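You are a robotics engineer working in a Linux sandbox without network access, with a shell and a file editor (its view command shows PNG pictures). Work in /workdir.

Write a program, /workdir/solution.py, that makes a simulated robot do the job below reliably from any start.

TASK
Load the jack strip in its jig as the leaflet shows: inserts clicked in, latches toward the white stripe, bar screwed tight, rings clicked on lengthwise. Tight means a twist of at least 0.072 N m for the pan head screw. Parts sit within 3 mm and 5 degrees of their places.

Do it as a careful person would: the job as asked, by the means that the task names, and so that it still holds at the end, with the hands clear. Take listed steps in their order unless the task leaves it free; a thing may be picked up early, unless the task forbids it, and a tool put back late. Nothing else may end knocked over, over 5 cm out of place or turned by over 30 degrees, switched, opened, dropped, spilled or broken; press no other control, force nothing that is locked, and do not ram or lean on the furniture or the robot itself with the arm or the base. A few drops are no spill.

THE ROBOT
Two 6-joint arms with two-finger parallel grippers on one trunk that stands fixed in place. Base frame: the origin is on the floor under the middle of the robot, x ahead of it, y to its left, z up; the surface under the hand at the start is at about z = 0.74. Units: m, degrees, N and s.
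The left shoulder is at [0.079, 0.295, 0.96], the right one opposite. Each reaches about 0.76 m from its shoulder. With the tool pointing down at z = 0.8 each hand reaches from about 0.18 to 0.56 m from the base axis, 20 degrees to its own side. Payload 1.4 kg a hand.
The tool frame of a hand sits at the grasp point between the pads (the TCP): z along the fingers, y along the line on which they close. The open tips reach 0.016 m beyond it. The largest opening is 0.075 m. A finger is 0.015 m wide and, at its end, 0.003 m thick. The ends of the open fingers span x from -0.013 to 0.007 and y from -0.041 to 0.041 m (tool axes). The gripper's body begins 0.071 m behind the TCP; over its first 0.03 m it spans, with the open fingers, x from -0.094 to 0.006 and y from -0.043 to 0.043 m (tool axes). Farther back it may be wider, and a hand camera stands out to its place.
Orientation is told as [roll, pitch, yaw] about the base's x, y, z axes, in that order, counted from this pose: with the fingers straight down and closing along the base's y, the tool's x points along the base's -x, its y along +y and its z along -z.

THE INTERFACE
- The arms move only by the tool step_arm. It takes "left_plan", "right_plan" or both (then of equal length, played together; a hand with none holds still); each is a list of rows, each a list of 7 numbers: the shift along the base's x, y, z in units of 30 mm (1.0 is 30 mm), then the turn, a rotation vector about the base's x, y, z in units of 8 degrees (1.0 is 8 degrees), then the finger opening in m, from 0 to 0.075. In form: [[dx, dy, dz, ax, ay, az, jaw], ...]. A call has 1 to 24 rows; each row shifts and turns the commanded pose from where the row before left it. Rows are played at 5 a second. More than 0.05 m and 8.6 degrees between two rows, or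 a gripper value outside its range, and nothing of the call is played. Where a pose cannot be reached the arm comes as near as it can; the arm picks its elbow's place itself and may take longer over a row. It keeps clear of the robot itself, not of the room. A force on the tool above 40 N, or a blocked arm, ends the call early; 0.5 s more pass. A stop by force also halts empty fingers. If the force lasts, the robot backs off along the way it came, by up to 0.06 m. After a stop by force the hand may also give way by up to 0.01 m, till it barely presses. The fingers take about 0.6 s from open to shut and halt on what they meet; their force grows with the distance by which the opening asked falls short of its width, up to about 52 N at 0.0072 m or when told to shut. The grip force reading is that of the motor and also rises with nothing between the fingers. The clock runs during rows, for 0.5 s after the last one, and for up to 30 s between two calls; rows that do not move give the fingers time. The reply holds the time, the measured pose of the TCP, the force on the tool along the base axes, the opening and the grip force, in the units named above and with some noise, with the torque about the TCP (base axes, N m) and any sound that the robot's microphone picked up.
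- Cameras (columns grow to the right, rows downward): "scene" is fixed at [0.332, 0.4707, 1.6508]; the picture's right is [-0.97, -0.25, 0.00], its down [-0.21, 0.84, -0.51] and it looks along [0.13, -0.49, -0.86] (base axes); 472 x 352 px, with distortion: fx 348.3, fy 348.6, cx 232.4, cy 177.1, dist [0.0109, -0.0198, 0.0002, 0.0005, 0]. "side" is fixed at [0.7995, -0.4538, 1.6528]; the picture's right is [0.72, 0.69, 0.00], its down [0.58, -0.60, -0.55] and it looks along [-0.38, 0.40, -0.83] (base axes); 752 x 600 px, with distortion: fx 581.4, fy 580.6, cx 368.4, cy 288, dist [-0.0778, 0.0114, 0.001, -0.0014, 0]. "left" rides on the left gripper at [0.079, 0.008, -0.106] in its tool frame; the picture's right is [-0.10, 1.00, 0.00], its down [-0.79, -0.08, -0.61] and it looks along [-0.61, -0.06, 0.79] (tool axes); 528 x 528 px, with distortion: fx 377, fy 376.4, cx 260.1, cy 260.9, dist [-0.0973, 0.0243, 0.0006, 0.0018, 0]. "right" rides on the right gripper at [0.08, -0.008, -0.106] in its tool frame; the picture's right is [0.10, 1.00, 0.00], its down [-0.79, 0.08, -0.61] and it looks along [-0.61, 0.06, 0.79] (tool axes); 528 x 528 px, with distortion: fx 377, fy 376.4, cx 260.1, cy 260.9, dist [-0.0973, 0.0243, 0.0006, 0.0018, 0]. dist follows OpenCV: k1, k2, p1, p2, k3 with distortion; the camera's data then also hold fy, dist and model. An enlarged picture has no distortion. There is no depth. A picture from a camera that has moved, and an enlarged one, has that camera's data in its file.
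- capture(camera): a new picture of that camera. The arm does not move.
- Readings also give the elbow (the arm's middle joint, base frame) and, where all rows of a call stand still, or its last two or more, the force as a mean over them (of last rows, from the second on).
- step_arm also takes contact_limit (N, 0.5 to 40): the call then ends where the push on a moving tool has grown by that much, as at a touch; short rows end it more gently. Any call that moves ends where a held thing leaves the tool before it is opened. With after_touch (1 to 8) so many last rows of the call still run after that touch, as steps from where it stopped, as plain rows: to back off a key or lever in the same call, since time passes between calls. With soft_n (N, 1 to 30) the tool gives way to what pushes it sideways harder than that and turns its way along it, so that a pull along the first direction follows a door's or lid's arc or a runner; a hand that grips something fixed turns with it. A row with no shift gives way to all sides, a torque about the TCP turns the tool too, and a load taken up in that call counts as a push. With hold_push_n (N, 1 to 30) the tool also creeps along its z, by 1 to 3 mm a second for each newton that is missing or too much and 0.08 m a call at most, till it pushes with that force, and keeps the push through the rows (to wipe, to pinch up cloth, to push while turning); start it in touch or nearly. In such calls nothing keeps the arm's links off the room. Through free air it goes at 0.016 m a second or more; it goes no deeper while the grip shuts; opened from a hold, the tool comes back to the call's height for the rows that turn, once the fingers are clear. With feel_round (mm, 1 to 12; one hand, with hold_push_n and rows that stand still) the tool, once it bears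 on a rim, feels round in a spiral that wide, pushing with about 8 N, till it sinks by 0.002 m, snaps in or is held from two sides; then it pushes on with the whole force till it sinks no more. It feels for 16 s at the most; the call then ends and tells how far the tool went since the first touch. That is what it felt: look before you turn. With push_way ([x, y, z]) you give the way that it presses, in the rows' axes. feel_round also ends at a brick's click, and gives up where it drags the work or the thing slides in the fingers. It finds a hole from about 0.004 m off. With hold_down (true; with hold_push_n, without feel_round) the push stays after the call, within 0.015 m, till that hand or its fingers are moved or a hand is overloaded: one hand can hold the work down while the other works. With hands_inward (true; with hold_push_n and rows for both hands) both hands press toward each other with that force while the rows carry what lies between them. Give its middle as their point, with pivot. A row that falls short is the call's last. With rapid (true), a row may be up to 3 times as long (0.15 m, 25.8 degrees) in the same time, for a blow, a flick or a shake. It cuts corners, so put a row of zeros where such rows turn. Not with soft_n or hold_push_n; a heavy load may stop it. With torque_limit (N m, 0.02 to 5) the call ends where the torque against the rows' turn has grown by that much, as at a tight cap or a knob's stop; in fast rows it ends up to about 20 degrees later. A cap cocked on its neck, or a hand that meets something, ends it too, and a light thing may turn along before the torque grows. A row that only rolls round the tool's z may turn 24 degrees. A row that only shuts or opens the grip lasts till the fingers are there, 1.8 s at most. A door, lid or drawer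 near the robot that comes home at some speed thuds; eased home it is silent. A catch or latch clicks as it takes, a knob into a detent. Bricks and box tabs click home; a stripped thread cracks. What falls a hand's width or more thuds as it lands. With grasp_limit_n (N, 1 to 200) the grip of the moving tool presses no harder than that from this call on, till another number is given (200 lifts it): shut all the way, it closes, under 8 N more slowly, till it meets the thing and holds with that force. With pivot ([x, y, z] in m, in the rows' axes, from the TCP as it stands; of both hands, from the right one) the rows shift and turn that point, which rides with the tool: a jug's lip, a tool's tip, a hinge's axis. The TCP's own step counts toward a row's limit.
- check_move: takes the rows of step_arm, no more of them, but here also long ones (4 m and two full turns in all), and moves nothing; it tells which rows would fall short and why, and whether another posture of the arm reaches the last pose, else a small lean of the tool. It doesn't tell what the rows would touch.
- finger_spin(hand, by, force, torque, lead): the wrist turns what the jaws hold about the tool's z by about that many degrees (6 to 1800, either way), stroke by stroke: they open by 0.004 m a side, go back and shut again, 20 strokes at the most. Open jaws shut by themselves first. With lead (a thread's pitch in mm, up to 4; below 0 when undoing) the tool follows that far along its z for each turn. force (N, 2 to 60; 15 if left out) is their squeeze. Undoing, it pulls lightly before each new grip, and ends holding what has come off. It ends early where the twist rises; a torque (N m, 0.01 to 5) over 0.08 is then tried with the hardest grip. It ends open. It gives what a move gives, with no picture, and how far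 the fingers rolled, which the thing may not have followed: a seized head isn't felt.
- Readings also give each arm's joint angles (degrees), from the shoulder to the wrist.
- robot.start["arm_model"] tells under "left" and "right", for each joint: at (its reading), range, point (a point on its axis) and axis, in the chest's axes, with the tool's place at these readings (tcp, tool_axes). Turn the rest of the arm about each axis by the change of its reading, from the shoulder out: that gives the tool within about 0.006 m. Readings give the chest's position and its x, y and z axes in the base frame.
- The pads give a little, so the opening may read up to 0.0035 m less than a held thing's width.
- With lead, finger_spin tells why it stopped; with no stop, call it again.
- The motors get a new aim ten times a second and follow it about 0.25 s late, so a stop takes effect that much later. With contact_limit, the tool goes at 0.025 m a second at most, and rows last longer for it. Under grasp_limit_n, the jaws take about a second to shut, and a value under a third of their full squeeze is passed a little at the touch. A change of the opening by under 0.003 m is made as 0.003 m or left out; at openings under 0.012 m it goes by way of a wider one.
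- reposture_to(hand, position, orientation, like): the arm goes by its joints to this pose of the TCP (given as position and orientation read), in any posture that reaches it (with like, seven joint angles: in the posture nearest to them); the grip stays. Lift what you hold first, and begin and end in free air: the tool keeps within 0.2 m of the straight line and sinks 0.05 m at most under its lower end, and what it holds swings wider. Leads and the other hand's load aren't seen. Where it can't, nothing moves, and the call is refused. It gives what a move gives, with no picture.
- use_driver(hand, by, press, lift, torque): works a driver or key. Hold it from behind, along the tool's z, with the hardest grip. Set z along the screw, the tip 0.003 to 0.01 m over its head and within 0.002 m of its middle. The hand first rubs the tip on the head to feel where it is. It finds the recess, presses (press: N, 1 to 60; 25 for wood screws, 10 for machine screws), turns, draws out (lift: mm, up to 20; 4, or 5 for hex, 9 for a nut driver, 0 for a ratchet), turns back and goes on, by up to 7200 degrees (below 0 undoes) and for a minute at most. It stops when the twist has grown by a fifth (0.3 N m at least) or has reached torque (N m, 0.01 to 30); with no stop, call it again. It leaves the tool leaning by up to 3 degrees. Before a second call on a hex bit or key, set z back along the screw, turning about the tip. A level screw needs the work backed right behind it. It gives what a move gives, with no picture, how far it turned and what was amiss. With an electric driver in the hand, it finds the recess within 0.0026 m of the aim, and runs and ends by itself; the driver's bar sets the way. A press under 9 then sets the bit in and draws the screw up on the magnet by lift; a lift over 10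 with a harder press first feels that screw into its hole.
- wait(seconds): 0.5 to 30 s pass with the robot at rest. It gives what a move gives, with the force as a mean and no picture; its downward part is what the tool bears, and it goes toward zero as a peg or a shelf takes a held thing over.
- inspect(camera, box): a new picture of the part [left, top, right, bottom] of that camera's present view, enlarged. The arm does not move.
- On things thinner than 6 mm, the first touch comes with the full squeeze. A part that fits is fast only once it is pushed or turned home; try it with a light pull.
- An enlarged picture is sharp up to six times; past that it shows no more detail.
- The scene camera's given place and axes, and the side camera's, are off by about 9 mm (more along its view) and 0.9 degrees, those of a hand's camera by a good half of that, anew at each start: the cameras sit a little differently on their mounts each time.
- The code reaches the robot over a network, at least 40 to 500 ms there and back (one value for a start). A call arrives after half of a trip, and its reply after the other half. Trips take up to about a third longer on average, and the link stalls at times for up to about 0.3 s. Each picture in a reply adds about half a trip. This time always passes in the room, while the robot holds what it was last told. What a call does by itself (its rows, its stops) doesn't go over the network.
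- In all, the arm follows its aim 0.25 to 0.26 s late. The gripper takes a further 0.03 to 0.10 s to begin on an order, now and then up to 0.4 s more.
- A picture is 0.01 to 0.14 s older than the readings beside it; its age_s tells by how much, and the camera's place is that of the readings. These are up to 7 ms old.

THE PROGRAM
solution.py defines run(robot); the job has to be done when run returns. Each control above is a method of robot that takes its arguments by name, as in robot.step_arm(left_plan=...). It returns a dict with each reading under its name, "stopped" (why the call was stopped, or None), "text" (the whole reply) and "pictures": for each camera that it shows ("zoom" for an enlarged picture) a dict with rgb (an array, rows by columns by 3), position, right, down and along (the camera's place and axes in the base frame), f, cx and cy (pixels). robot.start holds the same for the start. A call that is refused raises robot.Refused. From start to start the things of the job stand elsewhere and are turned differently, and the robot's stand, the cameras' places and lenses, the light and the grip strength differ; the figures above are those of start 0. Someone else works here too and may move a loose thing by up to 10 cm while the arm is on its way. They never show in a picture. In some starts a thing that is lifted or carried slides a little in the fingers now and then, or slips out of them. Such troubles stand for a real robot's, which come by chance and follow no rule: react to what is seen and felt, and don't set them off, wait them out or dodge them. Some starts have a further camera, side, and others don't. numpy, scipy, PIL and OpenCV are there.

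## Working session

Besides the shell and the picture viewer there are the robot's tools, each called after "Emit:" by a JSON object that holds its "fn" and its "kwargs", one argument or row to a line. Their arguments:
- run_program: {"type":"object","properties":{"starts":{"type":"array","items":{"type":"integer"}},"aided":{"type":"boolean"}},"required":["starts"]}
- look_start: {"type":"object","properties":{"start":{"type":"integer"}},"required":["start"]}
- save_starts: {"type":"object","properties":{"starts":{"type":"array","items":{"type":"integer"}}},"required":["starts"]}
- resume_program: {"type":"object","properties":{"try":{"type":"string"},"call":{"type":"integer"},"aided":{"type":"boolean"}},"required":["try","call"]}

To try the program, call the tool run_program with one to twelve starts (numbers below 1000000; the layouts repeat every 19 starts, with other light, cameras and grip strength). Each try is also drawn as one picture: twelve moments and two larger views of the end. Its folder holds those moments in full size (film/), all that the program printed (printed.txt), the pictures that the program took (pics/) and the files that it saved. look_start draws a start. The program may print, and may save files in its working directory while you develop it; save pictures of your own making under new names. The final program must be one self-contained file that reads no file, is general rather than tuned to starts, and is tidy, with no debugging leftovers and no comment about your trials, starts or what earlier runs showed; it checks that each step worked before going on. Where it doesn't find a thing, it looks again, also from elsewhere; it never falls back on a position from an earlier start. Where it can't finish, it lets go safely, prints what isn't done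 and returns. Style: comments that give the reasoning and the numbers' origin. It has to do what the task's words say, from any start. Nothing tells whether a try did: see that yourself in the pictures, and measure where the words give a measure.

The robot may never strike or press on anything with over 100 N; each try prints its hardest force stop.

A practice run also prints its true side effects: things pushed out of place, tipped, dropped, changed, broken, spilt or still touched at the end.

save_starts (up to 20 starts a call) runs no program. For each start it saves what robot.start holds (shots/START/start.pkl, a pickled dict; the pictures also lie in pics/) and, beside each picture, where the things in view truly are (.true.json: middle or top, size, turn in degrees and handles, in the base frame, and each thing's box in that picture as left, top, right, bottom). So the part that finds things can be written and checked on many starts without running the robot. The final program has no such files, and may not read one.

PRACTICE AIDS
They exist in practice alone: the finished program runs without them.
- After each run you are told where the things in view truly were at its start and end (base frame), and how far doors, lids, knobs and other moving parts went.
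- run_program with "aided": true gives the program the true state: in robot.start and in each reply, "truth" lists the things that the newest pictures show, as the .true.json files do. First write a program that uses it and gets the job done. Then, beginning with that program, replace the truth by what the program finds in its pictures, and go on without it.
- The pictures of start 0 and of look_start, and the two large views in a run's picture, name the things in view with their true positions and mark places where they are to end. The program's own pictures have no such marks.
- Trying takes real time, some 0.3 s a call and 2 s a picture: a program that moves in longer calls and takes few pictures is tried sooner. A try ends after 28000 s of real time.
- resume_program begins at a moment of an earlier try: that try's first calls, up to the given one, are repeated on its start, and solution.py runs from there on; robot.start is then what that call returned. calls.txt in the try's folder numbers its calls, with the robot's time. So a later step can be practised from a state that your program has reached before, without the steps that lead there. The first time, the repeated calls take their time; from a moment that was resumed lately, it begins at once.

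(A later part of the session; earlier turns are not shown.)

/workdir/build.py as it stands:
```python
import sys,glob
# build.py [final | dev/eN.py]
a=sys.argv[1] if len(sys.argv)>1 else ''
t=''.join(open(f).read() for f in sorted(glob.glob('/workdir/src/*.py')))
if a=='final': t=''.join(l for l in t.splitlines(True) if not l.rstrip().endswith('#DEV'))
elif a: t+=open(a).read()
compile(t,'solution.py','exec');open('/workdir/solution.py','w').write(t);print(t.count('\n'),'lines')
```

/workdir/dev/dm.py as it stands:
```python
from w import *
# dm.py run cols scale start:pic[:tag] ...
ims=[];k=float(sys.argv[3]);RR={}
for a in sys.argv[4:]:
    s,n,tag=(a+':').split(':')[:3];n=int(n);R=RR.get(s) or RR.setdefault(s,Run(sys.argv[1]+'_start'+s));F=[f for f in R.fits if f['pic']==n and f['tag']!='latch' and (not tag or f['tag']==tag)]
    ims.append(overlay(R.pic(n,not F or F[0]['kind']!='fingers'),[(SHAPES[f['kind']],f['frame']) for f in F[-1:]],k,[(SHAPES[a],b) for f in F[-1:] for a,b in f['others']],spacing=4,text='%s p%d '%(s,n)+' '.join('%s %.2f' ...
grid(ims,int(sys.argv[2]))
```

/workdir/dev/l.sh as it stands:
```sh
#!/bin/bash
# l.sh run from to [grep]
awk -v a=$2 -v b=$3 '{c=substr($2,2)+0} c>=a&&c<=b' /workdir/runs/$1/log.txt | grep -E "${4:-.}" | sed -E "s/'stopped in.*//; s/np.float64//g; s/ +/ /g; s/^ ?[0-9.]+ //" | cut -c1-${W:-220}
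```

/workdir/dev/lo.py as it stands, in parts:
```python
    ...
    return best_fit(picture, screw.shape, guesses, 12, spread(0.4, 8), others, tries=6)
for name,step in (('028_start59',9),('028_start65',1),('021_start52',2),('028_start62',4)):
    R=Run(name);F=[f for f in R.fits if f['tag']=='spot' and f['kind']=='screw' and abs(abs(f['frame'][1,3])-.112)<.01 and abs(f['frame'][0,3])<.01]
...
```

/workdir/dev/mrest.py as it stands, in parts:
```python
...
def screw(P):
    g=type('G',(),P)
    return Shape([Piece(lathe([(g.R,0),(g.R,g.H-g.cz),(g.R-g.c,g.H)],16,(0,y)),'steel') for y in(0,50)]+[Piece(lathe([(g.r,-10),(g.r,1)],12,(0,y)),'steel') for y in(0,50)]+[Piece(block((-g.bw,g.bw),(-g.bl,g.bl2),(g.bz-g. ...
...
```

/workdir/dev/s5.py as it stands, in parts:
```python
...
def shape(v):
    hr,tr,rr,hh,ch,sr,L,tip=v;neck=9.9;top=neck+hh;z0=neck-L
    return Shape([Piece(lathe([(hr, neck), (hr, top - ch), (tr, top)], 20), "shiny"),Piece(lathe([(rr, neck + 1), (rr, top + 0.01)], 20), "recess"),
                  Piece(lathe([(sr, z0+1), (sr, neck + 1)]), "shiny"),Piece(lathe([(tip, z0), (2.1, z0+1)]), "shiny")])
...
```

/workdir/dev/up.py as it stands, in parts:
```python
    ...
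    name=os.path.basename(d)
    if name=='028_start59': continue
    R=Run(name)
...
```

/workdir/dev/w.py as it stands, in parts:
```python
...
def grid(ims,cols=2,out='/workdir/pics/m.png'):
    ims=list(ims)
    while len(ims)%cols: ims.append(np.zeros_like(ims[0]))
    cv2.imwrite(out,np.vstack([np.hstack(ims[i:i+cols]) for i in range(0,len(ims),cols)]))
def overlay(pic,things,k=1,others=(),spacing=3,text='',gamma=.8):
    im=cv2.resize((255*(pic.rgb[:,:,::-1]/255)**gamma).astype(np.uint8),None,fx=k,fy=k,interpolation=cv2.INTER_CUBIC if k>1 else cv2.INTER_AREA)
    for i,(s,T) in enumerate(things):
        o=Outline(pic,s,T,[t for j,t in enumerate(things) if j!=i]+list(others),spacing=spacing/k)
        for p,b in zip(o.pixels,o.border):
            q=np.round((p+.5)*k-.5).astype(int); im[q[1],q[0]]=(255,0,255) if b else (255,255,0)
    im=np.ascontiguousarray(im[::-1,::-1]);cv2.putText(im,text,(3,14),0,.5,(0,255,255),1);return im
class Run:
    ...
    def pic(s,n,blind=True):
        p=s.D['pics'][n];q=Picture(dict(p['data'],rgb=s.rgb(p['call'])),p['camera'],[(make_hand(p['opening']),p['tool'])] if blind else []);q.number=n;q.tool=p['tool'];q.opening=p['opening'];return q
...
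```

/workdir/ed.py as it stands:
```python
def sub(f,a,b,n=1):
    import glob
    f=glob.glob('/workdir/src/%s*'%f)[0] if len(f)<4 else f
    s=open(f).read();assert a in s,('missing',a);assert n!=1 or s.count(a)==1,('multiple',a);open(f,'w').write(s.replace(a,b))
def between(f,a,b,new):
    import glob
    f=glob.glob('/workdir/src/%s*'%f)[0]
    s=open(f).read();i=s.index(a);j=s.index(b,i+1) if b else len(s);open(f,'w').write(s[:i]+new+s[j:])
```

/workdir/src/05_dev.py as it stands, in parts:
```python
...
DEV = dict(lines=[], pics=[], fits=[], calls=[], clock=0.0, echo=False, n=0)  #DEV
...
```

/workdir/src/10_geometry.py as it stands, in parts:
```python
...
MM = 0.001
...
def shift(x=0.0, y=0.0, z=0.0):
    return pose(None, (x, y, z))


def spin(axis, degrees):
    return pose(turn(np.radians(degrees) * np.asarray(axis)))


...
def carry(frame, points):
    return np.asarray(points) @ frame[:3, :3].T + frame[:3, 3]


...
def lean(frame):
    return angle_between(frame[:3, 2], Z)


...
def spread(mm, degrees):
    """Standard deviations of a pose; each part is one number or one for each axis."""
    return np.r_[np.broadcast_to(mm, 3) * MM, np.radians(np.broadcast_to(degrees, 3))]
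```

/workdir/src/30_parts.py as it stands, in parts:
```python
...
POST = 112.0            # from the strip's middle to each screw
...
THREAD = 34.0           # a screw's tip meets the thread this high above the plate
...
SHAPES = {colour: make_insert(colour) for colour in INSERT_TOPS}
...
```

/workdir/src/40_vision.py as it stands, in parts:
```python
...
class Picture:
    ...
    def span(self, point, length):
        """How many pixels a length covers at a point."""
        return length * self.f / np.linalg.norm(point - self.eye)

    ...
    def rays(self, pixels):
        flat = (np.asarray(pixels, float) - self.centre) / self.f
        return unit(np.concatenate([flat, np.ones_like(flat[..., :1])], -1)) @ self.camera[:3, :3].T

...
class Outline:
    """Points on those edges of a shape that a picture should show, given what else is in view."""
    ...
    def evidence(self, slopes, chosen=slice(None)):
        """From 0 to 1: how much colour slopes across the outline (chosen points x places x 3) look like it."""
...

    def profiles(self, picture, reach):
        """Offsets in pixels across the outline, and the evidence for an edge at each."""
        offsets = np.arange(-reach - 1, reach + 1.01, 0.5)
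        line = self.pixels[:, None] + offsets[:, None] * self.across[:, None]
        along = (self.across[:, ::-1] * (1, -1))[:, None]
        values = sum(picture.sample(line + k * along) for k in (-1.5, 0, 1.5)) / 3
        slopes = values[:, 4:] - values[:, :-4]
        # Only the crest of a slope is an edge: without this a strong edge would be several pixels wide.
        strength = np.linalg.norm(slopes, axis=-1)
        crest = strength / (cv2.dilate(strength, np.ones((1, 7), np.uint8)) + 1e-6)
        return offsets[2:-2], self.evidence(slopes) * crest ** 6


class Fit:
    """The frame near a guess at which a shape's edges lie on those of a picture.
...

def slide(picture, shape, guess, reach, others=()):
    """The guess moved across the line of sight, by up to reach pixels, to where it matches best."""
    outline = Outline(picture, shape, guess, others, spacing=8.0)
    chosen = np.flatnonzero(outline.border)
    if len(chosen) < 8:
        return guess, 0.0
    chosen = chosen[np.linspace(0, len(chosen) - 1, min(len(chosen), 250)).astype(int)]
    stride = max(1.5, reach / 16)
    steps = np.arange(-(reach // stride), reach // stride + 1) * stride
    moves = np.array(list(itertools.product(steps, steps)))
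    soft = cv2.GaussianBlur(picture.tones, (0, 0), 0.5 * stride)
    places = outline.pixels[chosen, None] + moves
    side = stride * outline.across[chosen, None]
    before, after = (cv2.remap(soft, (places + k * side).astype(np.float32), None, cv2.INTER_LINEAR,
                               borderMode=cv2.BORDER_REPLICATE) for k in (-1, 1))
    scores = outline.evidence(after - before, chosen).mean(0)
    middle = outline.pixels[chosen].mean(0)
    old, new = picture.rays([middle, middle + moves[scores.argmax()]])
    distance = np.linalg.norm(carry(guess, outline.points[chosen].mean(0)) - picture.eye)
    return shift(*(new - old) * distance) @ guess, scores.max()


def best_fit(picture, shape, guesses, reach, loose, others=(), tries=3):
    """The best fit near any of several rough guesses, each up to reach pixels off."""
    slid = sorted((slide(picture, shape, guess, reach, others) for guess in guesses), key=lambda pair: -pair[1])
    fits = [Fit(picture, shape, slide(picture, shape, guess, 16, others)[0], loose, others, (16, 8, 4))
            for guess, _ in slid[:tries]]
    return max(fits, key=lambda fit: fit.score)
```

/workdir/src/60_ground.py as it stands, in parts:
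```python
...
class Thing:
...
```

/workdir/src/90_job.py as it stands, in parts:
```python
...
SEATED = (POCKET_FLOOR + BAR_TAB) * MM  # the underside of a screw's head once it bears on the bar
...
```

```bash
cd /workdir/dev; for s in 59 63 65; do echo == $s; W=150 ./l.sh 029_start$s 130 640 'STEP|TROUBLE|toppled|take|at grip|gripped|head|over |leaving|spot.* screw|adopt.*screw.* 0\.[4-9][0-9] 0|force' | head -${N:-75}; done
```

```text
== 59
c136 fit head p76 screw [ 98.9 361.5 -19. 0.7 0.8 -90.6] 0.49 [-4.22 -0.6 11.73] [-2.98 -0.58 11.94]
c138 fit head p77 screw [ 98.8 361.7 -18.6 0.2 0.6 -90.7] 0.52 [-3.97 0.5 10.35] [-2.7 -0.15 11.58]
c141 at grip [ 0.04 -0.75 -0.81 0.07 -0.04 -0.04]
c142 gripped [-0.37 0.01 0.51 -0.13 0.01 0.08]
c144 leaving [(3.6879205446810244)]
c144 STEP spoil -16
c196 fit spot p117 screw [ 0.1 111.7 33.8 -0. -0.1 0.1] 0.52 [ 0.08 -0.29 -0.19 -0. -0.08 0.15]
c197 STEP the right screw 0
c197 take screw 9.84 left 9.00 [ 0. -35. -15.]
c201 fit spot p120 screw [ 95.3 310.8 -19.9 -0. -0.2 -89.7] 0.55 [-0.14 0.19 0.61 -0.02 0.33 -0.01]
c204 fit head p121 screw [ 95.4 310.8 -19.9 0.1 -0.1 -89.7] 0.60 [ 2.47 -0.75 11.72] [ 2.43 -0.03 11.26]
c206 fit head p122 screw [ 95.2 310.2 -20. 0.1 -0.1 -89.7] 0.60 [ 3.04 -1.02 11.19] [ 2.45 -0.6 11.29]
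c211 fit head p123 screw [ 95.1 309.6 -20.1 -0.1 -0. -89.7] 0.60 [ 3.14 -1. 11.06] [ 2.5 -0.64 11.4 ]
c217 at grip [ 0.67 -0.42 0.42 -0.02 -0.22 -0.14]
c218 gripped [-0.01 -0.88 0.55 -0.03 0.2 0.13]
c220 leaving [(14.909288049213504)]
c220 STEP spoil 14
c266 mv l 3 [ -7.5 -109.8 63.3] lag [ 10.7 -14.1 19.9 -3.7 -3.2 -0.6] F [ 5. -5.1 0.3] T [0.03, 0.03, 0.01] jaw 20.70 0.00 ["left hand out of reach, a
c276 fit spot p163 screw [ -2.8 -114.2 35.4 11. -10.4 -0.1] 0.29 [ -2.76 -2.2 1.43 11.02 -10.37 -0.06]
c280 fit spot p166 screw [ -3.4 -109.6 32.3 12. -13.2 0.2] 0.31 [ -3.36 2.4 -1.7 12. -13.25 0.16]
c281 fit toppled p167 screw [ -0.4 -110.4 37. 55.3 35.7 -110.4] 0.34
c285 fit spot p170 screw [ -3.7 -114.4 34.3 -12. 1.2 0.2] 0.35 [ -3.65 -2.4 0.35 -11.98 1.16 0.15]
c286 fit toppled p171 screw [ 0.5 -111.3 37.2 -28.9 0.6 157.8] 0.33
c290 fit spot p174 screw [ -2.5 -115.4 31.7 13.2 -11.7 -0.2] 0.33 [ -2.51 -3.42 -2.3 13.16 -11.69 -0.22]
c291 fit toppled p175 screw [ 2.1 -112.9 36.9 66.2 24.7 -126.7] 0.37
c291 TROUBLE it toppled
c291 STEP the right screw 1
c350 fit spot p208 screw [ -3.3 -115.3 32. 11.5 -13.9 0.2] 0.31 [ -3.34 -3.35 -1.99 11.54 -13.92 0.22]
c351 fit toppled p209 screw [ -0.6 -110.3 37. 55.8 33.4 -106.9] 0.34
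c355 fit spot p212 screw [ -1.2 -113.8 34.2 -11.5 -11.4 0. ] 0.35 [ -1.2 -1.8 0.25 -11.5 -11.44 0.04]
c356 fit toppled p213 screw [ 1.5 -111.3 37.2 -35.2 2.7 175.6] 0.34
c360 fit spot p216 screw [ -4.9 -115.6 31.1 10.3 0.4 -0.1] 0.34 [-4.9 -3.56 -2.95 10.34 0.43 -0.07]
c361 fit toppled p217 screw [ 2.1 -112.8 37. 66.6 22. -124.9] 0.37
c361 take screw 14.86 right 9.00 [ -2. -15. 41.]
c364 fit spot p220 screw [ -0.1 -111.4 36.7 54.7 34.4 -122. ] 0.31 [-2.24 1.39 -0.3 3.51 9.04 9.77]
c367 fit head p221 screw [ 0.6 -111.3 37.2 61.5 35.9 -118.8] 0.33 [-5.35 -0.46 12.11] [-3.84 -0.41 12.45]
c369 fit head p222 screw [ 0.5 -110.9 37.8 61.9 36.4 -118.7] 0.34 [-4.59 -0.06 11.88] [-4.11 0.26 12.05]
c369 at grip [-0.35 -0.23 -0.3 0.09 0.11 -0.22]
c370 gripped [-1.12 1.55 0.53 0.2 0.15 -0.07]
c372 leaving [(2.985915377761248), (inf)]
c409 over [-0.39 3.28 6.87 2.31 0.18 -0.09]
c419 over [-0.34 0.3 3.92 0.06 -0.13 -0.09]
c421 over [-0.12 1. 4.06 0.53 0.09 -0.22]
c423 over [ 0.23 1.51 4.1 1. 0.21 -0.28]
c425 over [0.22 1.56 4.13 1.25 0.26 0.1 ]
c425 TROUBLE it missed its hole
c425 STEP the right screw 2
c433 leaving [(inf), (inf)]
c440 TROUBLE it has to be taken in another grip
c440 STEP the right screw 3
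c451 fit adopt p281 screw [-134.1 4.6 -25.9 74.6 -30.9 -37.5] 0.41 0.73
c458 fit adopt p284 screw [-134.2 4.6 -26.8 74.5 -31.2 -37.9] 0.42 0.71
c463 fit adopt p286 screw [ -20.9 -112.8 38.5 62. 59.6 72.3] 0.44 0.22
c463 fit adopt p286 screw [ -21.8 -108.3 46.7 62.1 59.4 72.1] 0.42 0.31
c465 fit adopt p287 screw [-134.7 5.3 -25.1 73.4 -34.7 -42.1] 0.44 0.81
c465 take screw 26.68 right 9.00 [ -0. -34. 39.]
c467 fit spot p288 screw [-132.6 4.6 -27.6 72.6 -34.8 -43. ] 0.46 [ 2.06 -0.68 -2.46 -0.42 0.68 -0.74]
c473 at grip [-1.12 -1.47 0.61 -0.49 0.47 0.19]
c474 mv r 4 [-145.3 -4.8 -12.5] lag [ 1.5 2.3 9.3 0.4 -0.4 0.7] F [2.6 3.6 0.1] T [0.0, -0.07, 0.0] jaw 7.80 20.40 stopped in row 1 (right hand): the 
c474 gripped [ 4.27 4.2 4.39 0.92 -0.73 0.16]
c476 leaving [(4.881637793470201), (41.89564736710664)]
c491 over [-0.18 -0.09 0.18 0.02 0.28 -0.47]
c500 fit spot p306 screw [ 0.1 -111.6 34. -0. -0.1 0. ] 0.47 [ 0.1 0.4 -0.02 -0. -0.06 0. ]
c501 STEP the left ring 0
c501 take ring 7.47 right 12.00 [ -0. -35. 1.]
c508 at grip [-0.14 0.53 -0.25 -0.27 -0.08 -0.11]
c509 gripped [ 0.96 0.53 0.54 -0.19 -0.18 -0.05]
c511 leaving [(8.057725594130758)]
c538 over [-0.41 1.13 2.11 0.45 0.09 0.27]
== 63
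c135 fit head p75 screw [ 96.6 360.3 -17.6 -0.3 0.9 179.6] 0.57 [ 1.29 -1.16 11.04] [ 2.33 -0.34 11.05]
c142 fit head p76 screw [ 96.1 359.4 -19.1 -0.3 0.4 179.6] 0.58 [ 1.38 0.39 12.75] [ 2.92 0.9 12.52]
c149 fit head p77 screw [ 96.2 360. -19. -0.5 0.4 179.6] 0.55 [ 1.96 -1.01 12.34] [ 2.44 -0.33 12.48]
c152 at grip [ 0.16 0.06 -0.09 0.19 -0.04 -0.07]
c153 gripped [ 0.16 -0.53 -0.22 0.19 -0.26 -0.17]
c155 leaving [(0.1508253722319492)]
c155 STEP spoil -16
c181 fit spot p93 screw [ -0.1 111.8 33.8 -0. 0.3 0.1] 0.49 [-0.07 -0.23 -0.23 -0.04 0.32 0.06]
c182 STEP the right screw 0
c182 take screw 10.77 left 9.00 [ -0. -36. -60.]
c187 fit spot p96 screw [ 96.2 309. -19.4 0.3 0.1 179.6] 0.54 [ 0.14 0.01 0.11 -0.02 0.78 0.03]
c190 fit head p97 screw [ 96. 308.5 -19.4 0.4 -0.6 179.6] 0.58 [ 3.25 -0.49 10.86] [ 2.2 -0.43 11.38]
c192 fit head p98 screw [ 95.8 308.6 -19.5 0.3 -0.4 179.6] 0.59 [ 2.96 -0.63 11.2 ] [ 2.45 -0.14 11.33]
c195 fit head p99 screw [ 95.6 308.5 -19.4 0.5 -0.6 179.6] 0.58 [ 3.13 -0.6 10.96] [ 2.34 -0.23 11.33]
c196 at grip [ 0.2 -0. 0.31 0.06 0.05 0.06]
c197 gripped [ 0.81 -0.3 0.67 -0.02 -0.25 -0.06]
c199 leaving [(13.582789043756579)]
c199 STEP spoil 14
c255 fit spot p139 screw [ -4.4 -112.9 34.1 11.6 -0.8 0. ] 0.30 [-4.36 -0.9 0.11 11.62 -0.75 0.03]
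c259 fit spot p142 screw [ -3.8 -111.4 31.6 -6.1 -12.2 -0. ] 0.31 [ -3.79 0.63 -2.37 -6.14 -12.23 -0.03]
c260 fit toppled p143 screw [ -1.8 -111.6 36.1 44.2 16.7 -135.2] 0.34
c263 fit spot p146 screw [ -2.5 -113.5 32.6 11.6 -12.4 0.1] 0.32 [ -2.53 -1.52 -1.43 11.59 -12.41 0.07]
c264 fit toppled p147 screw [ -1.8 -111.8 35.8 -51.3 7. 152.9] 0.33
c268 fit spot p150 screw [ -2.9 -115.2 32.2 8.9 -6.9 -0.1] 0.30 [-2.93 -3.22 -1.83 8.86 -6.93 -0.1 ]
c269 fit toppled p151 screw [ 2.6 -111.3 38. 67.3 26.6 -126.9] 0.33
c269 TROUBLE it toppled
c269 STEP the right screw 1
c326 fit spot p183 screw [ -3.6 -114.5 31.7 6.7 -13.6 -0. ] 0.32 [ -3.56 -2.53 -2.34 6.71 -13.64 -0.04]
c327 fit toppled p184 screw [ -1.1 -113.5 36.4 49.2 7.8 -150.2] 0.33
c331 fit spot p187 screw [ -3.2 -113.2 34.1 12. -5.4 -0.1] 0.33 [-3.17 -1.21 0.05 11.96 -5.44 -0.07]
c332 fit toppled p188 screw [ 1.5 -112. 37.3 -46.1 10. 152.2] 0.35
c336 fit spot p191 screw [ -2. -114.7 31.8 8.4 -11.5 -0.3] 0.29 [ -2.05 -2.72 -2.18 8.36 -11.52 -0.27]
c337 fit toppled p192 screw [ -0.1 -110.6 38.2 55.8 31.5 -109.8] 0.32
c337 take screw 15.49 right 9.00 [ 8. -23. -38.]
c341 fit spot p195 screw [ -0.8 -113.3 36. -62.2 22.1 144.1] 0.28 [ -2.3 -1.37 -1.33 -10.29 -10.93 -3.41]
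c350 fit head p196 screw [ -1.8 -114.1 34.1 -47.9 -9.2 154.6] 0.26 [ 4.09 -6.2 14.88] [ 3.96 -6.66 13.31]
c354 fit head p197 screw [ -1.9 -113.9 33.8 -47.4 -9.7 154.6] 0.26 [ 4.19 -6.23 14.71] [ 4.15 -6.63 13.49]
c354 at grip [-0.7 -0.17 1.07 -0.11 -0.04 0.08]
c355 gripped [ 5.34 3.86 1.93 0.72 -1.39 -0.15]
c355 TROUBLE the grip missed it
c355 STEP the right screw 2
c415 fit spot p230 screw [ 0.2 -111.5 34.2 0.2 -11.4 0. ] 0.24 [ 0.18 0.49 0.19 0.25 -11.38 0.03]
c416 fit toppled p231 screw [ -0.1 -110.6 37.3 -63.4 21.8 125.4] 0.27
c419 fit spot p234 screw [ 0.7 -109.9 32.9 1. -11.3 -0.1] 0.32 [ 0.67 2.09 -1.13 0.96 -11.32 -0.1 ]
c420 fit toppled p235 screw [ -1. -112.5 36.8 -4.7 56.1 15.2] 0.27
c424 fit spot p238 screw [ -0.2 -112. 33.8 11.5 0.3 -0. ] 0.32 [-0.17 -0.01 -0.23 11.48 0.27 -0. ]
c425 fit toppled p239 screw [ 1.6 -112.3 37.3 22.8 14.9 -121.2] 0.33
c425 take screw 2.70 right 9.00 [ 2. -12. 57.]
c428 fit spot p242 screw [ 1.6 -111. 38.5 36.9 23.4 -118.6] 0.28 [ 0.02 1.34 1.27 11.79 -6.83 -0.45]
c432 fit head p243 screw [ 1.2 -110.9 38.4 34.8 23. -119.3] 0.26 [ 2.37 0.22 10.11] [ 3.64 1.03 10.96]
c434 fit head p244 screw [ 0.4 -111.5 38.4 26.7 27.6 -118.7] 0.25 [ 3.13 -0.48 9.94] [ 3.81 -0.04 10.58]
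c436 fit head p245 screw [ 0.4 -110.5 39.1 32.1 35.9 -114.6] 0.26 [ 3.81 -0.4 10.29] [ 4.23 -0.33 10.88]
c436 at grip [-0.24 -0.18 -0.67 -0.07 -0.06 -0.06]
c437 gripped [-0.06 0.46 1.27 0. 0.03 0.03]
c437 TROUBLE the grip missed it
c437 STEP the right screw 3
c496 fit spot p279 screw [ 0.1 -109.1 34.3 13.4 -11.7 -0.2] 0.26 [ 0.14 2.92 0.26 13.39 -11.7 -0.19]
c497 fit toppled p280 screw [ 0.5 -113.5 37.6 -31.5 4.7 159.5] 0.26
c500 fit spot p283 screw [ 0.4 -110.2 32.9 0.3 -10.7 -0. ] 0.32 [ 0.38 1.79 -1.15 0.28 -10.69 -0.01]
c501 fit toppled p284 screw [ -1.4 -112.9 36.8 -7.7 35.6 19.6] 0.26
c505 fit spot p287 screw [ 1. -112.3 34.1 10.6 -7.3 0.2] 0.31 [ 1. -0.25 0.1 10.63 -7.28 0.2 ]
c506 fit toppled p288 screw [ 1.5 -112.4 37.2 23.4 13.2 -116. ] 0.33
c506 TROUBLE it fell out of its hole
c506 STEP the right screw 4
c519 fit adopt p293 screw [ -98.6 -268.9 -25. 79. -4.2 -5.1] 0.45 0.43
c519 take screw inf left 9.00 [101. -0. 174.]
c519 TROUBLE no hand can get a grip on it
c519 STEP the right screw 5
c566 fit adopt p321 screw holder [ 94. 334.2 -11.3 -0.3 0.1 179.7] 0.73 0.72
c571 fit adopt p324 screw holder [ 93. 333.5 -13.9 0. 0. 179.8] 0.72 0.77
c575 fit adopt p326 screw holder [ 93.3 334.9 -12.8 -0.4 -0.1 179.5] 0.72 0.69
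c581 fit adopt p329 screw [ 94.4 269.8 -17.5 141. -41.5 -76.7] 0.42 0.87
c581 fit adopt p329 screw [ 64. 319.2 -23.2 -4. -114.3 8.4] 0.76 0.02
c583 fit adopt p330 screw [ 95.8 391.5 -18.1 141.4 -42.3 -78.1] 0.44 0.73
c586 fit adopt p331 screw [ -7.4 40.6 20.5 -67.2 117.3 67.5] 0.46 0.01
== 65
c133 fit spot p82 screw [ 96.6 359.5 -18. 1.2 1.2 -90.5] 0.49 [-0.15 0.07 -0.76 1.44 0. 0. ]
c137 fit head p83 screw [ 97.3 358.1 -18. 1.3 1.2 -90.5] 0.56 [ 1.8 0.43 10.94] [ 1.34 1.07 11.06]
c141 fit head p84 screw [ 96.5 358.8 -19.2 0.8 0.5 -90.4] 0.57 [ 1.5 -2.27 13.3 ] [ 1.82 -1.06 12.25]
c144 fit head p85 screw [ 97.1 359.1 -18.2 1.3 1.1 -90.4] 0.57 [ 2.39 -0.39 11.11] [ 2.18 0.54 11.3 ]
c147 at grip [-0.04 0.05 0.67 0.03 -0.12 -0.13]
c148 gripped [-0.14 0.36 0.16 0.22 -0.17 -0.14]
c150 leaving [(6.423063792283562)]
c150 STEP spoil -16
c172 fit spot p98 screw [ 2.2 107.7 33.1 15.8 -10.4 -0.6] 0.44 [ 2.22 -4.25 -0.86 15.81 -10.41 -0.6 ]
c176 fit spot p101 screw [ -2.1 107.7 32.3 12.5 15.7 -0.4] 0.28 [-2.06 -4.33 -1.71 12.48 15.74 -0.36]
c177 fit toppled p102 screw [ -0.5 112.5 37. 32.5 27. -92. ] 0.36
c181 fit spot p105 screw [ 2.4 107.1 31.8 12. -10.9 -0.1] 0.41 [ 2.4 -4.86 -2.18 12.04 -10.91 -0.1 ]
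c182 fit toppled p106 screw [ 1.1 111.5 37.1 32.3 27.7 -97.6] 0.45
c186 fit spot p109 screw [ 1.5 114.1 32.5 1.2 -5.7 -0. ] 0.32 [ 1.52 2.12 -1.5 1.19 -5.66 -0.02]
c187 fit toppled p110 screw [ 0.1 113.7 36. 33.2 33.6 -90.7] 0.50
c187 TROUBLE it toppled
c187 STEP the left screw 1
c210 fit adopt p124 screw holder [ 93.9 333.4 -10.8 -0.4 0.2 179.6] 0.72 0.71
c210 fit adopt p124 screw [ 93.9 308.2 -16.3 0.1 -0.3 -90.7] 0.58 0.53
c246 fit spot p143 screw [ -2.1 108. 32.3 13.9 15.9 -0.2] 0.30 [-2.11 -4.01 -1.71 13.9 15.86 -0.22]
c247 fit toppled p144 screw [ -0.4 112.3 37.1 32.6 26.6 -92.3] 0.35
c251 fit spot p147 screw [ 2.4 107.1 31.7 11.8 -10.9 -0.1] 0.42 [ 2.38 -4.87 -2.25 11.78 -10.88 -0.1 ]
c252 fit toppled p148 screw [ 1.2 111.4 37. 32.1 28.3 -98.5] 0.46
c256 fit spot p151 screw [ 1.9 111.6 34. -10.9 -10.4 0.1] 0.32 [ 1.87 -0.43 0.03 -10.89 -10.39 0.05]
c257 fit toppled p152 screw [ 0. 113.6 36.2 32.9 33.5 -90.9] 0.50
c257 take screw 23.50 left 9.00 [ 2. -12. 85.]
c261 fit spot p155 screw [ -0.2 113. 36.2 33.2 34.4 -90.6] 0.59 [-0.18 -0.67 0.04 0.79 0.3 0.22]
c265 fit head p156 screw [ -0.1 112.1 35.5 32.8 33.7 -90.4] 0.68 [ 2.14 -0.41 12.76] [ 3.36 -0.09 11.62]
c265 at grip [-0.46 -1.41 0.86 0.01 0.13 0.01]
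c266 gripped [ 0.53 -0.43 -0.15 -0.02 -0.13 -0.05]
c268 leaving [(16.107262548272015)]
c280 over [ 0.7 -1.07 3.22 -0.48 1.31 -0.12]
c282 over [ 0.7 -1.03 3.18 -1.1 1.25 -0.04]
c284 over [ 0.7 -1.02 3.2 -1.52 1.21 0.02]
c286 over [ 0.72 -1.01 3.24 -1.82 1.15 -0.01]
c294 fit spot p177 screw [ -3.2 110.2 32.6 -6.8 -11.5 0. ] 0.22 [ -3.22 -1.8 -1.39 -6.8 -11.51 0.01]
c298 fit spot p180 screw [ -2.2 115.8 32.4 1.4 4.3 0.1] 0.27 [-2.24 3.82 -1.58 1.41 4.32 0.08]
c299 fit toppled p181 screw [ 1. 112.1 37.9 -72.8 12.8 141. ] 0.27
c303 fit spot p184 screw [ -3.2 109.9 32.8 -12.3 -11.4 0. ] 0.26 [ -3.2 -2.1 -1.17 -12.29 -11.44 0.02]
c304 fit toppled p185 screw [ 1.2 111.3 37. -82.5 3. 157.2] 0.29
c308 fit spot p188 screw [ 3.9 116.9 31.5 -14.8 -5.9 0.2] 0.24 [ 3.86 4.91 -2.49 -14.77 -5.91 0.17]
c309 fit toppled p189 screw [ 0.2 111.3 37.8 -58.8 29.7 108.3] 0.28
c309 TROUBLE it fell out of its hole
c309 STEP the left screw 2
c327 fit adopt p196 screw [ 2.1 200.7 -27.2 26.8 -98.1 -119.1] 0.43 0.64
c327 take screw 1.60 left 9.00 [ 0. 5. -106.]
c332 fit spot p198 screw [ 96.3 307.8 -19.2 0.7 0.8 -90.4] 0.51 [ 0.06 -0. -0.17 0.97 0.12 0.05]
c338 fit head p199 screw [ 96.6 308.1 -18.8 0.5 0.8 -90.3] 0.56 [ 2.78 -1.68 11.73] [ 2.96 0.2 10.88]
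c340 fit head p200 screw [ 96.6 308.6 -19.1 0.5 0.8 -90.3] 0.57 [ 2.83 -1.69 11.7 ] [ 3.39 -0.13 11.19]
c344 fit head p201 screw [ 96.1 309.1 -19.1 0.4 0.6 -90.3] 0.56 [ 3.74 -1.5 11.6 ] [ 3.71 -0.66 11.28]
c347 at grip [ 0.05 -0.24 0.17 -0.19 0.11 0.08]
c348 gripped [-0.76 -0.04 0.16 -0.19 0.11 0.08]
c350 leaving [(6.964263169551213)]
c366 over [-0.06 -0.48 1.89 -0.05 0.53 0.07]
c368 over [-0.04 -0.59 1.83 -0.09 0.5 0.08]
c370 over [-0.07 -0.65 1.93 -0.63 0.46 -0.17]
c372 over [-0.09 -0.69 1.99 -0.97 0.5 -0.25]
c380 fit spot p225 screw [ 0.3 111.7 33.7 -0. 0.1 -0.1] 0.46 [ 0.28 -0.31 -0.28 -0.03 0.11 -0.12]
c381 STEP the right screw 0
c381 take screw 39.96 left 9.00 [ 0. -9. -59.]
c385 fit spot p227 screw [ 3. 203. -25.9 28.8 -95. -117.5] 0.36 [0.93 2.36 1.28 0.85 0.57 3.28]
c387 at grip [-0.08 -0.85 0.77 -0.14 -0.14 -0.23]
c388 gripped [ 0.42 -0.55 0.87 -0.08 -0.22 0.09]
c390 leaving [(inf), (36.09053201857909)]
c398 take screw 27.90 right 9.00 [ 0. -39. -30.]
c403 fit spot p229 screw [-151. -37.7 -25.9 45.9 -79.5 -98.3] 0.46 [ 1.13 3.7 -0.28 0.48 0.78 -0.16]
c407 at grip [ 0.28 -0.09 1.96 -0.25 -0.21 0.06]
c408 gripped [ 1.17 0.53 1.76 -0.09 -0.4 0.25]
c410 leaving [(3.647530657596506), (44.363701810331904)]
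c410 STEP spoil 14
c440 fit spot p248 screw [ -0.1 -111.7 33.9 -0. -0.2 -0.1] 0.44 [-0.13 0.29 -0.11 -0.05 -0.22 -0.1 ]
c441 STEP the left ring 0
c441 take ring 3.60 right 12.00 [ -0. -30. -0.]
c448 at grip [ 0.15 0.05 0.95 -0.02 -0.2 -0.25]
c449 gripped [ 0.24 -0.22 0.54 0.09 -0.19 0.1 ]
```

```bash
cd /workdir/dev && python3 dm.py 029 4 0.6 63:143:toppled 63:147:toppled 63:151:toppled 63:196 63:231:toppled 63:235:toppled 63:239:toppled 63:245 59:167:toppled 59:171:toppled 59:175:toppled 59:222
```

```text
(no output)
```

View /workdir/pics/m.png

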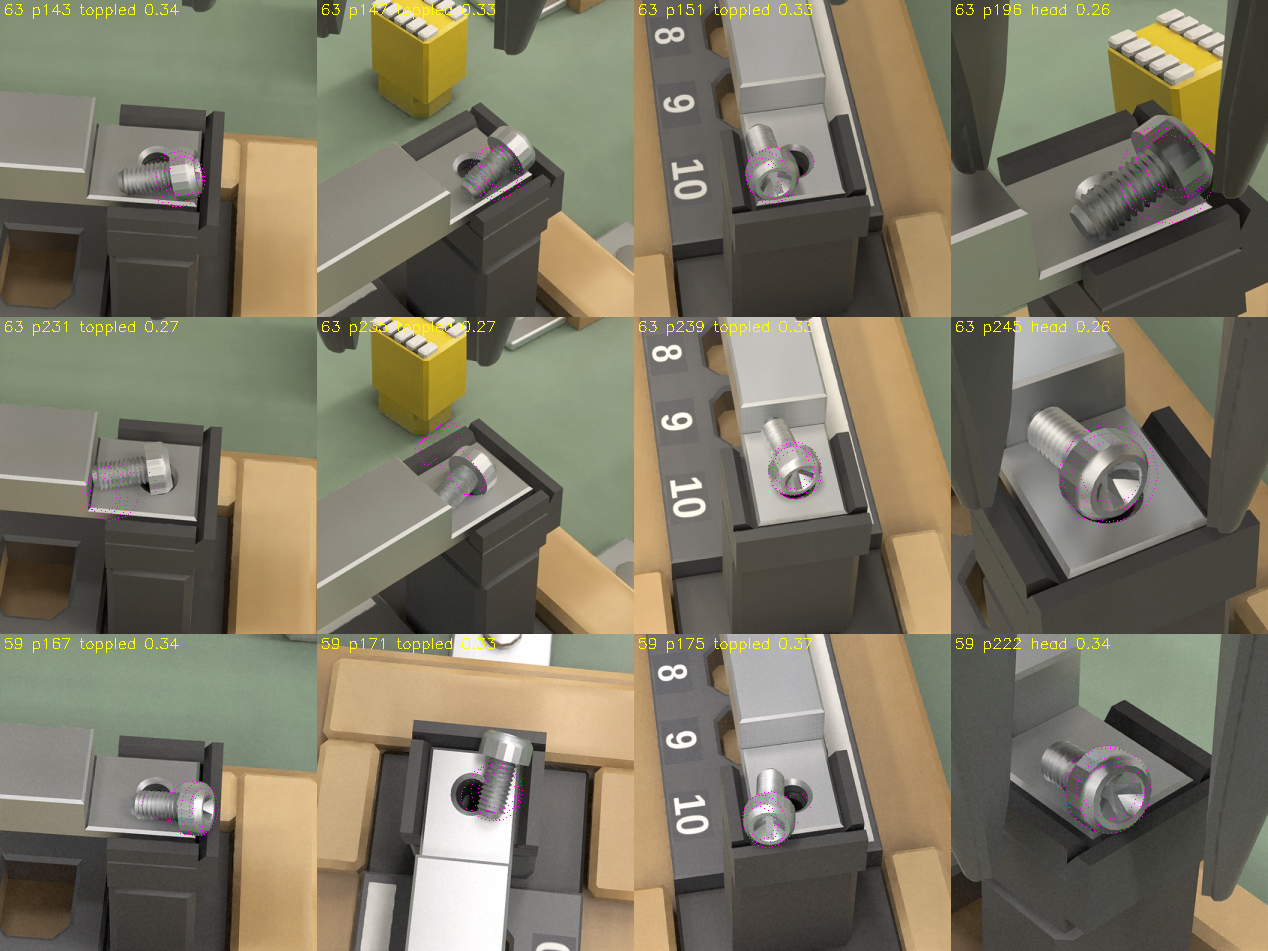

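```bash
cd /workdir/dev && cat > lo2.py <<'EOF'
from w import *
def see_toppled(pictures, screw, post, others):
    middle = shift(z=SEATED + 4.5 * MM) @ post
    guesses = [middle @ spin(Z, yaw) @ spin(Y, degrees) @ shift(*-screw.shape.middle)
               for yaw in range(0, 360, 20) for degrees in (25, 40, 55, 75, 95)]
    frames = [best_fit(picture, screw.shape, guesses[k::5], picture.span(screw.middle, 9 * MM), spread((2, 2, 1), 8), others).frame
              for picture in pictures for k in range(5)]
    choices = []
    for frame in frames:
        for size in (1.5, 0.7, 0.3):
            scores = []
            for picture in pictures:
                fit = Fit(picture, screw.shape, frame, spread(size, 6 * size), others)
                frame = fit.frame
                scores.append(fit.score)
        choices.append((np.mean(scores), frame, scores))
    return sorted(choices, key=lambda c: -c[0])
ims=[]
for name,sets in (('029_start63',[(143,147,151),(231,235,239),(280,284,288)]),('029_start59',[(167,171,175)]),('029_start65',[(102,106,110),(181,185,189)]),('028_start59',[(497,500,503)]),('028_start65',[(369,372,375)])):
    R=Run(name)
    for ns in sets:
        f=[f for f in R.fits if f['pic']==ns[0]][0];others=[(SHAPES[a],b) for a,b in f['others']]
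        post=shift(y=np.sign(f['frame'][1,3])*POST*MM);t=Thing('screw',shift(z=THREAD*MM)@post);P=[R.pic(n) for n in ns];t0=time.time()
        C=see_toppled(P,t,post,others)
        print(name,ns,'%.0fs'%(time.time()-t0),' | '.join('%.2f l%.0f y%.0f %s'%(c[0],lean(c[1]),np.degrees(np.arctan2(c[1][1,2],c[1][0,2])),(c[1][:3,3]*1e3).round(0)) for c in C[:4]),np.round(C[0][2],2))
        ims+=[overlay(p,[(t.shape,C[0][1])],0.42,others,spacing=3,text='%.2f'%s) for p,s in zip(P,C[0][2])]
grid(ims,6)
EOF
python3 lo2.py
```

```text
029_start63 (143, 147, 151) 8s 0.51 l75 y-85 [  -5. -106.   40.] | 0.42 l76 y-86 [  -5. -106.   39.] | 0.35 l87 y-81 [  -5. -106.   42.] | 0.29 l74 y-76 [  -8. -107.   37.] [0.44 0.52 0.56]
029_start63 (231, 235, 239) 7s 0.28 l56 y-90 [  -5. -106.   34.] | 0.28 l79 y3 [  -0. -117.   38.] | 0.27 l51 y-96 [   1. -107.   39.] | 0.26 l54 y0 [  -7. -119.   37.] [0.19 0.46 0.19]
029_start63 (280, 284, 288) 8s 0.27 l80 y2 [  -1. -117.   38.] | 0.26 l59 y-90 [  -5. -106.   33.] | 0.26 l107 y-79 [  -6. -107.   40.] | 0.26 l70 y100 [  -4. -113.   38.] [0.19 0.25 0.37]
029_start59 (167, 171, 175) 8s 0.55 l75 y-100 [  -3. -108.   41.] | 0.54 l74 y-100 [  -3. -108.   41.] | 0.54 l75 y-100 [  -3. -108.   41.] | 0.33 l88 y-89 [  -5. -109.   38.] [0.54 0.48 0.61]
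029_start65 (102, 106, 110) 8s 0.53 l42 y-91 [ -0. 113.  36.] | 0.36 l41 y-92 [  0. 112.  34.] | 0.35 l55 y-89 [ -0. 114.  37.] | 0.30 l100 y90 [ -5. 106.  37.] [0.51 0.56 0.52]
029_start65 (181, 185, 189) 7s 0.36 l96 y86 [ -5. 106.  36.] | 0.29 l79 y-0 [ -0. 116.  38.] | 0.27 l52 y2 [ -7. 117.  35.] | 0.27 l50 y-0 [ -8. 117.  36.] [0.38 0.35 0.36]
028_start59 (497, 500, 503) 8s 0.56 l55 y-117 [   1. -111.   37.] | 0.56 l55 y-116 [   1. -111.   37.] | 0.56 l55 y-117 [   1. -111.   37.] | 0.56 l55 y-117 [   1. -111.   37.] [0.54 0.58 0.58]
028_start65 (369, 372, 375) 8s 0.53 l58 y112 [  1. 110.  37.] | 0.53 l58 y112 [  1. 110.  37.] | 0.51 l60 y112 [  1. 110.  38.] | 0.31 l83 y-2 [ -2. 117.  38.] [0.53 0.49 0.58]
```

View /workdir/pics/m.png

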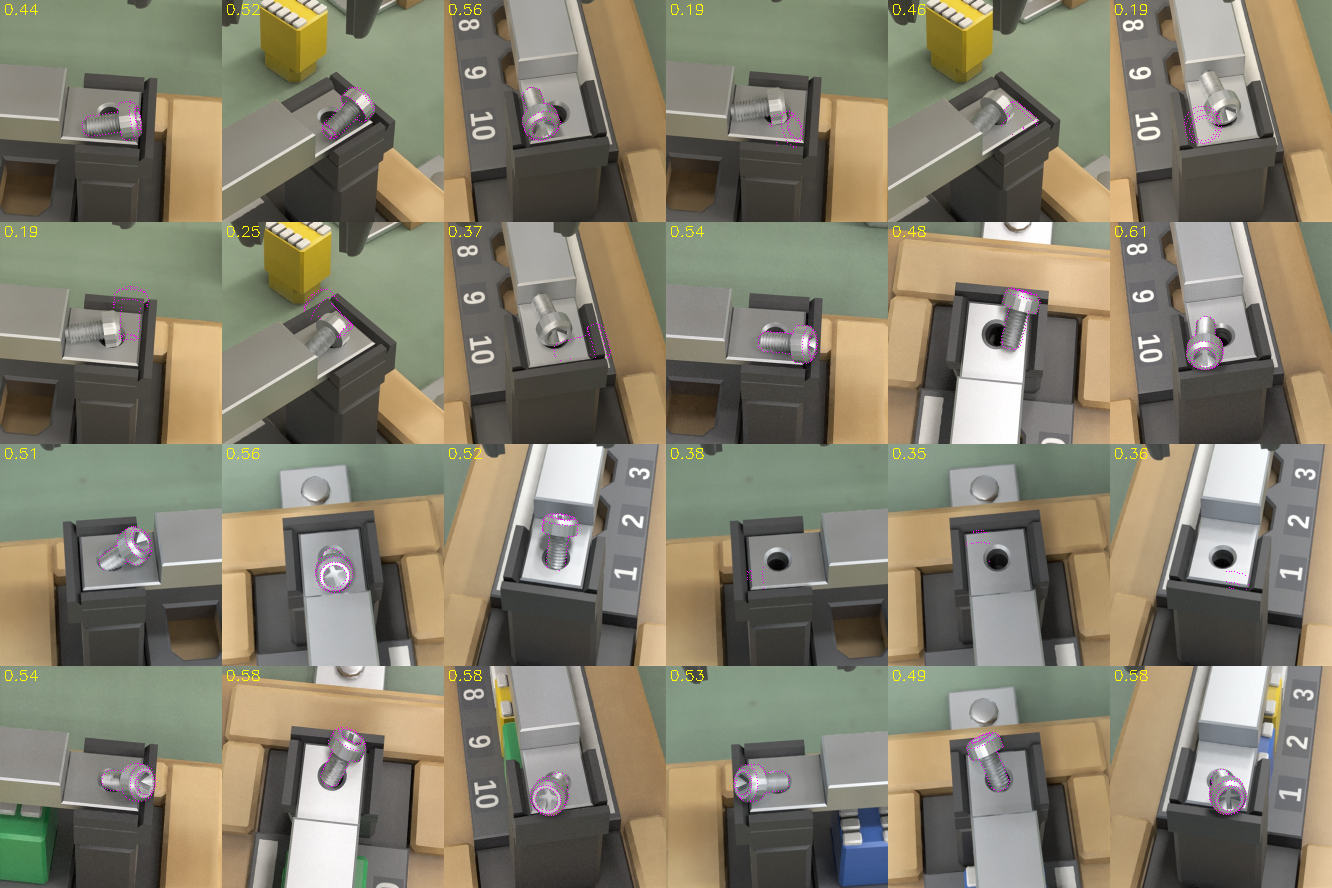

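```bash
cd /workdir && cat > p_.py <<'EOF'
from ed import *
between('40','def slide(','def best_fit(','''def slide(picture, shape, guess, reach, others=()):
    """The guess moved across the line of sight, by up to reach pixels, to where it matches best."""
    outline = Outline(picture, shape, guess, others, spacing=8.0)
    if outline.border.sum() < 8:
        return guess, 0.0
    stride = max(1.5, reach / 16)
    steps = np.arange(-(reach // stride), reach // stride + 1) * stride
    moves = np.array(list(itertools.product(steps, steps)))
    scores = outline.matches(picture, moves, stride)
    middle = outline.pixels[outline.border].mean(0)
    old, new = picture.rays([middle, middle + moves[scores.argmax()]])
    distance = np.linalg.norm(carry(guess, outline.points[outline.border].mean(0)) - picture.eye)
    return shift(*(new - old) * distance) @ guess, scores.max()


''')
sub('40','''    def profiles(self, picture, reach):''','''    def matches(self, picture, moves, stride):
        """The mean evidence on the colour borders for each of some moves, which lie about stride pixels apart."""
        chosen = np.flatnonzero(self.border)
        chosen = chosen[np.linspace(0, len(chosen) - 1, min(len(chosen), 250)).astype(int)]
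        soft = cv2.GaussianBlur(picture.tones, (0, 0), 0.5 * stride)
        places = self.pixels[chosen, None] + moves
        side = stride * self.across[chosen, None]
        before, after = (cv2.remap(soft, (places + k * side).astype(np.float32), None, cv2.INTER_LINEAR,
                                   borderMode=cv2.BORDER_REPLICATE) for k in (-1, 1))
        return self.evidence(after - before, chosen).mean(0)

    def profiles(self, picture, reach):''')
s=open('src/40_vision.py').read().rstrip('\n')
s+='''


def common_fit(pictures, shape, guesses, reach, others):
    """The mean score and the frame of the best fit to several pictures at once, for a thing that stands out too
    little in any one of them. The guesses may be reach (x, y, z) millimetres off."""
    moves, slid, fits = np.array(list(itertools.product(*(range(-mm, mm + 1) for mm in reach)))) * MM, [], []
    for guess in guesses:
        middle, scores = carry(guess, shape.middle), np.ones(len(moves))
        for picture in pictures:
            outline = Outline(picture, shape, guess, spacing=8.0)
            if outline.border.any():
                pixels = picture.pixels(middle + moves) - picture.pixels(middle)
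                scores *= outline.matches(picture, pixels, picture.span(middle, MM / 2))
        slid.append((scores.max(), shift(*moves[scores.argmax()]) @ guess))
    for _, frame in sorted(slid, key=lambda pair: -pair[0])[:16]:
        scores = []
        for mm, picture in itertools.product((1, 0.6, 0.3), pictures):
            fit = Fit(picture, shape, frame, spread(mm, 6 * mm), others, (8, 4))
            frame, scores = fit.frame, scores + [fit.score]
        fits.append((np.mean(scores[-len(pictures):]), frame))
    DEV['common'] = sorted(fits, key=lambda pair: -pair[0]), [round(f[0], 2) for f in fits]  #DEV
    return max(fits, key=lambda pair: pair[0])


'''
open('src/40_vision.py','w').write(s)
EOF
python3 p_.py && rm p_.py && python3 build.py && cd dev && cat > lo2.py <<'EOF'
from w import *
def see_toppled(pictures, screw, post, others):
    guesses = [shift(z=SEATED + 4 * MM) @ post @ spin(Z, yaw) @ spin(Y, degrees) @ shift(*-screw.shape.middle)
               for yaw in range(0, 360, 15) for degrees in range(25, 101, 15)]
    return common_fit(pictures, screw.shape, guesses, (8, 8, 2), others)
ims=[]
for name,sets in (('029_start63',[(143,147,151),(231,235,239),(280,284,288)]),('029_start59',[(167,171,175)]),('029_start65',[(102,106,110),(181,185,189)]),('028_start59',[(497,500,503)]),('028_start65',[(369,372,375)])):
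    R=Run(name)
    for ns in sets:
        f=[f for f in R.fits if f['pic']==ns[0]][0];others=[(SHAPES[a],b) for a,b in f['others']]
        post=shift(y=np.sign(f['frame'][1,3])*POST*MM);t=Thing('screw',shift(z=THREAD*MM)@post);P=[R.pic(n) for n in ns];t0=time.time()
        see_toppled(P,t,post,others);C,order=DEV['common']
        print(name,ns,'%.0fs'%(time.time()-t0),' | '.join('%.2f l%.0f y%.0f %s'%(c[0],lean(c[1]),np.degrees(np.arctan2(c[1][1,2],c[1][0,2])),(c[1][:3,3]*1e3).round(0)) for c in C[:2]),np.array(order))
        ims+=[overlay(p,[(t.shape,C[0][1])],0.42,others,spacing=3) for p in P]
grid(ims,6)
EOF
python3 lo2.py
```

```text
2297 lines
029_start63 (143, 147, 151) 8s 0.51 l75 y-85 [  -5. -106.   40.] | 0.50 l75 y-86 [  -5. -106.   40.] [0.51 0.32 0.5  0.28 0.3  0.27 0.26 0.3  0.29 0.3  0.37 0.25 0.3  0.28 0.25 0.26]
029_start63 (231, 235, 239) 7s 0.47 l83 y-79 [  -2. -101.   40.] | 0.31 l85 y-90 [  -5. -106.   40.] [0.24 0.47 0.31 0.23 0.25 0.25 0.2  0.2  0.24 0.24 0.26 0.25 0.25 0.26 0.19 0.23]
029_start63 (280, 284, 288) 8s 0.48 l83 y-80 [  -2. -101.   40.] | 0.38 l84 y-79 [  -2. -102.   42.] [0.25 0.22 0.48 0.28 0.24 0.25 0.22 0.21 0.2  0.24 0.26 0.38 0.26 0.23 0.23 0.3 ]
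029_start59 (167, 171, 175) 8s 0.54 l74 y-100 [  -3. -108.   41.] | 0.38 l87 y-89 [  -5. -108.   43.] [0.54 0.37 0.32 0.3  0.31 0.35 0.28 0.3  0.31 0.35 0.32 0.29 0.38 0.29 0.31 0.28]
029_start65 (102, 106, 110) 7s 0.53 l42 y-91 [  0. 113.  36.] | 0.53 l42 y-91 [  0. 114.  36.] [0.53 0.52 0.33 0.53 0.33 0.31 0.28 0.26 0.26 0.32 0.27 0.25 0.28 0.31 0.24 0.31]
029_start65 (181, 185, 189) 8s 0.31 l64 y88 [ -6. 108.  39.] | 0.30 l96 y180 [  2. 116.  39.] [0.22 0.23 0.23 0.31 0.27 0.21 0.24 0.23 0.22 0.25 0.24 0.3  0.25 0.24 0.25 0.22]
028_start59 (497, 500, 503) 7s 0.56 l55 y-117 [   1. -111.   37.] | 0.56 l55 y-117 [   1. -111.   37.] [0.56 0.56 0.56 0.31 0.4  0.56 0.28 0.33 0.34 0.3  0.3  0.31 0.26 0.37 0.31 0.3 ]
028_start65 (369, 372, 375) 7s 0.53 l58 y112 [  1. 110.  37.] | 0.52 l58 y112 [  1. 110.  37.] [0.52 0.53 0.34 0.33 0.27 0.27 0.29 0.27 0.24 0.28 0.27 0.29 0.29 0.27 0.27 0.26]
```

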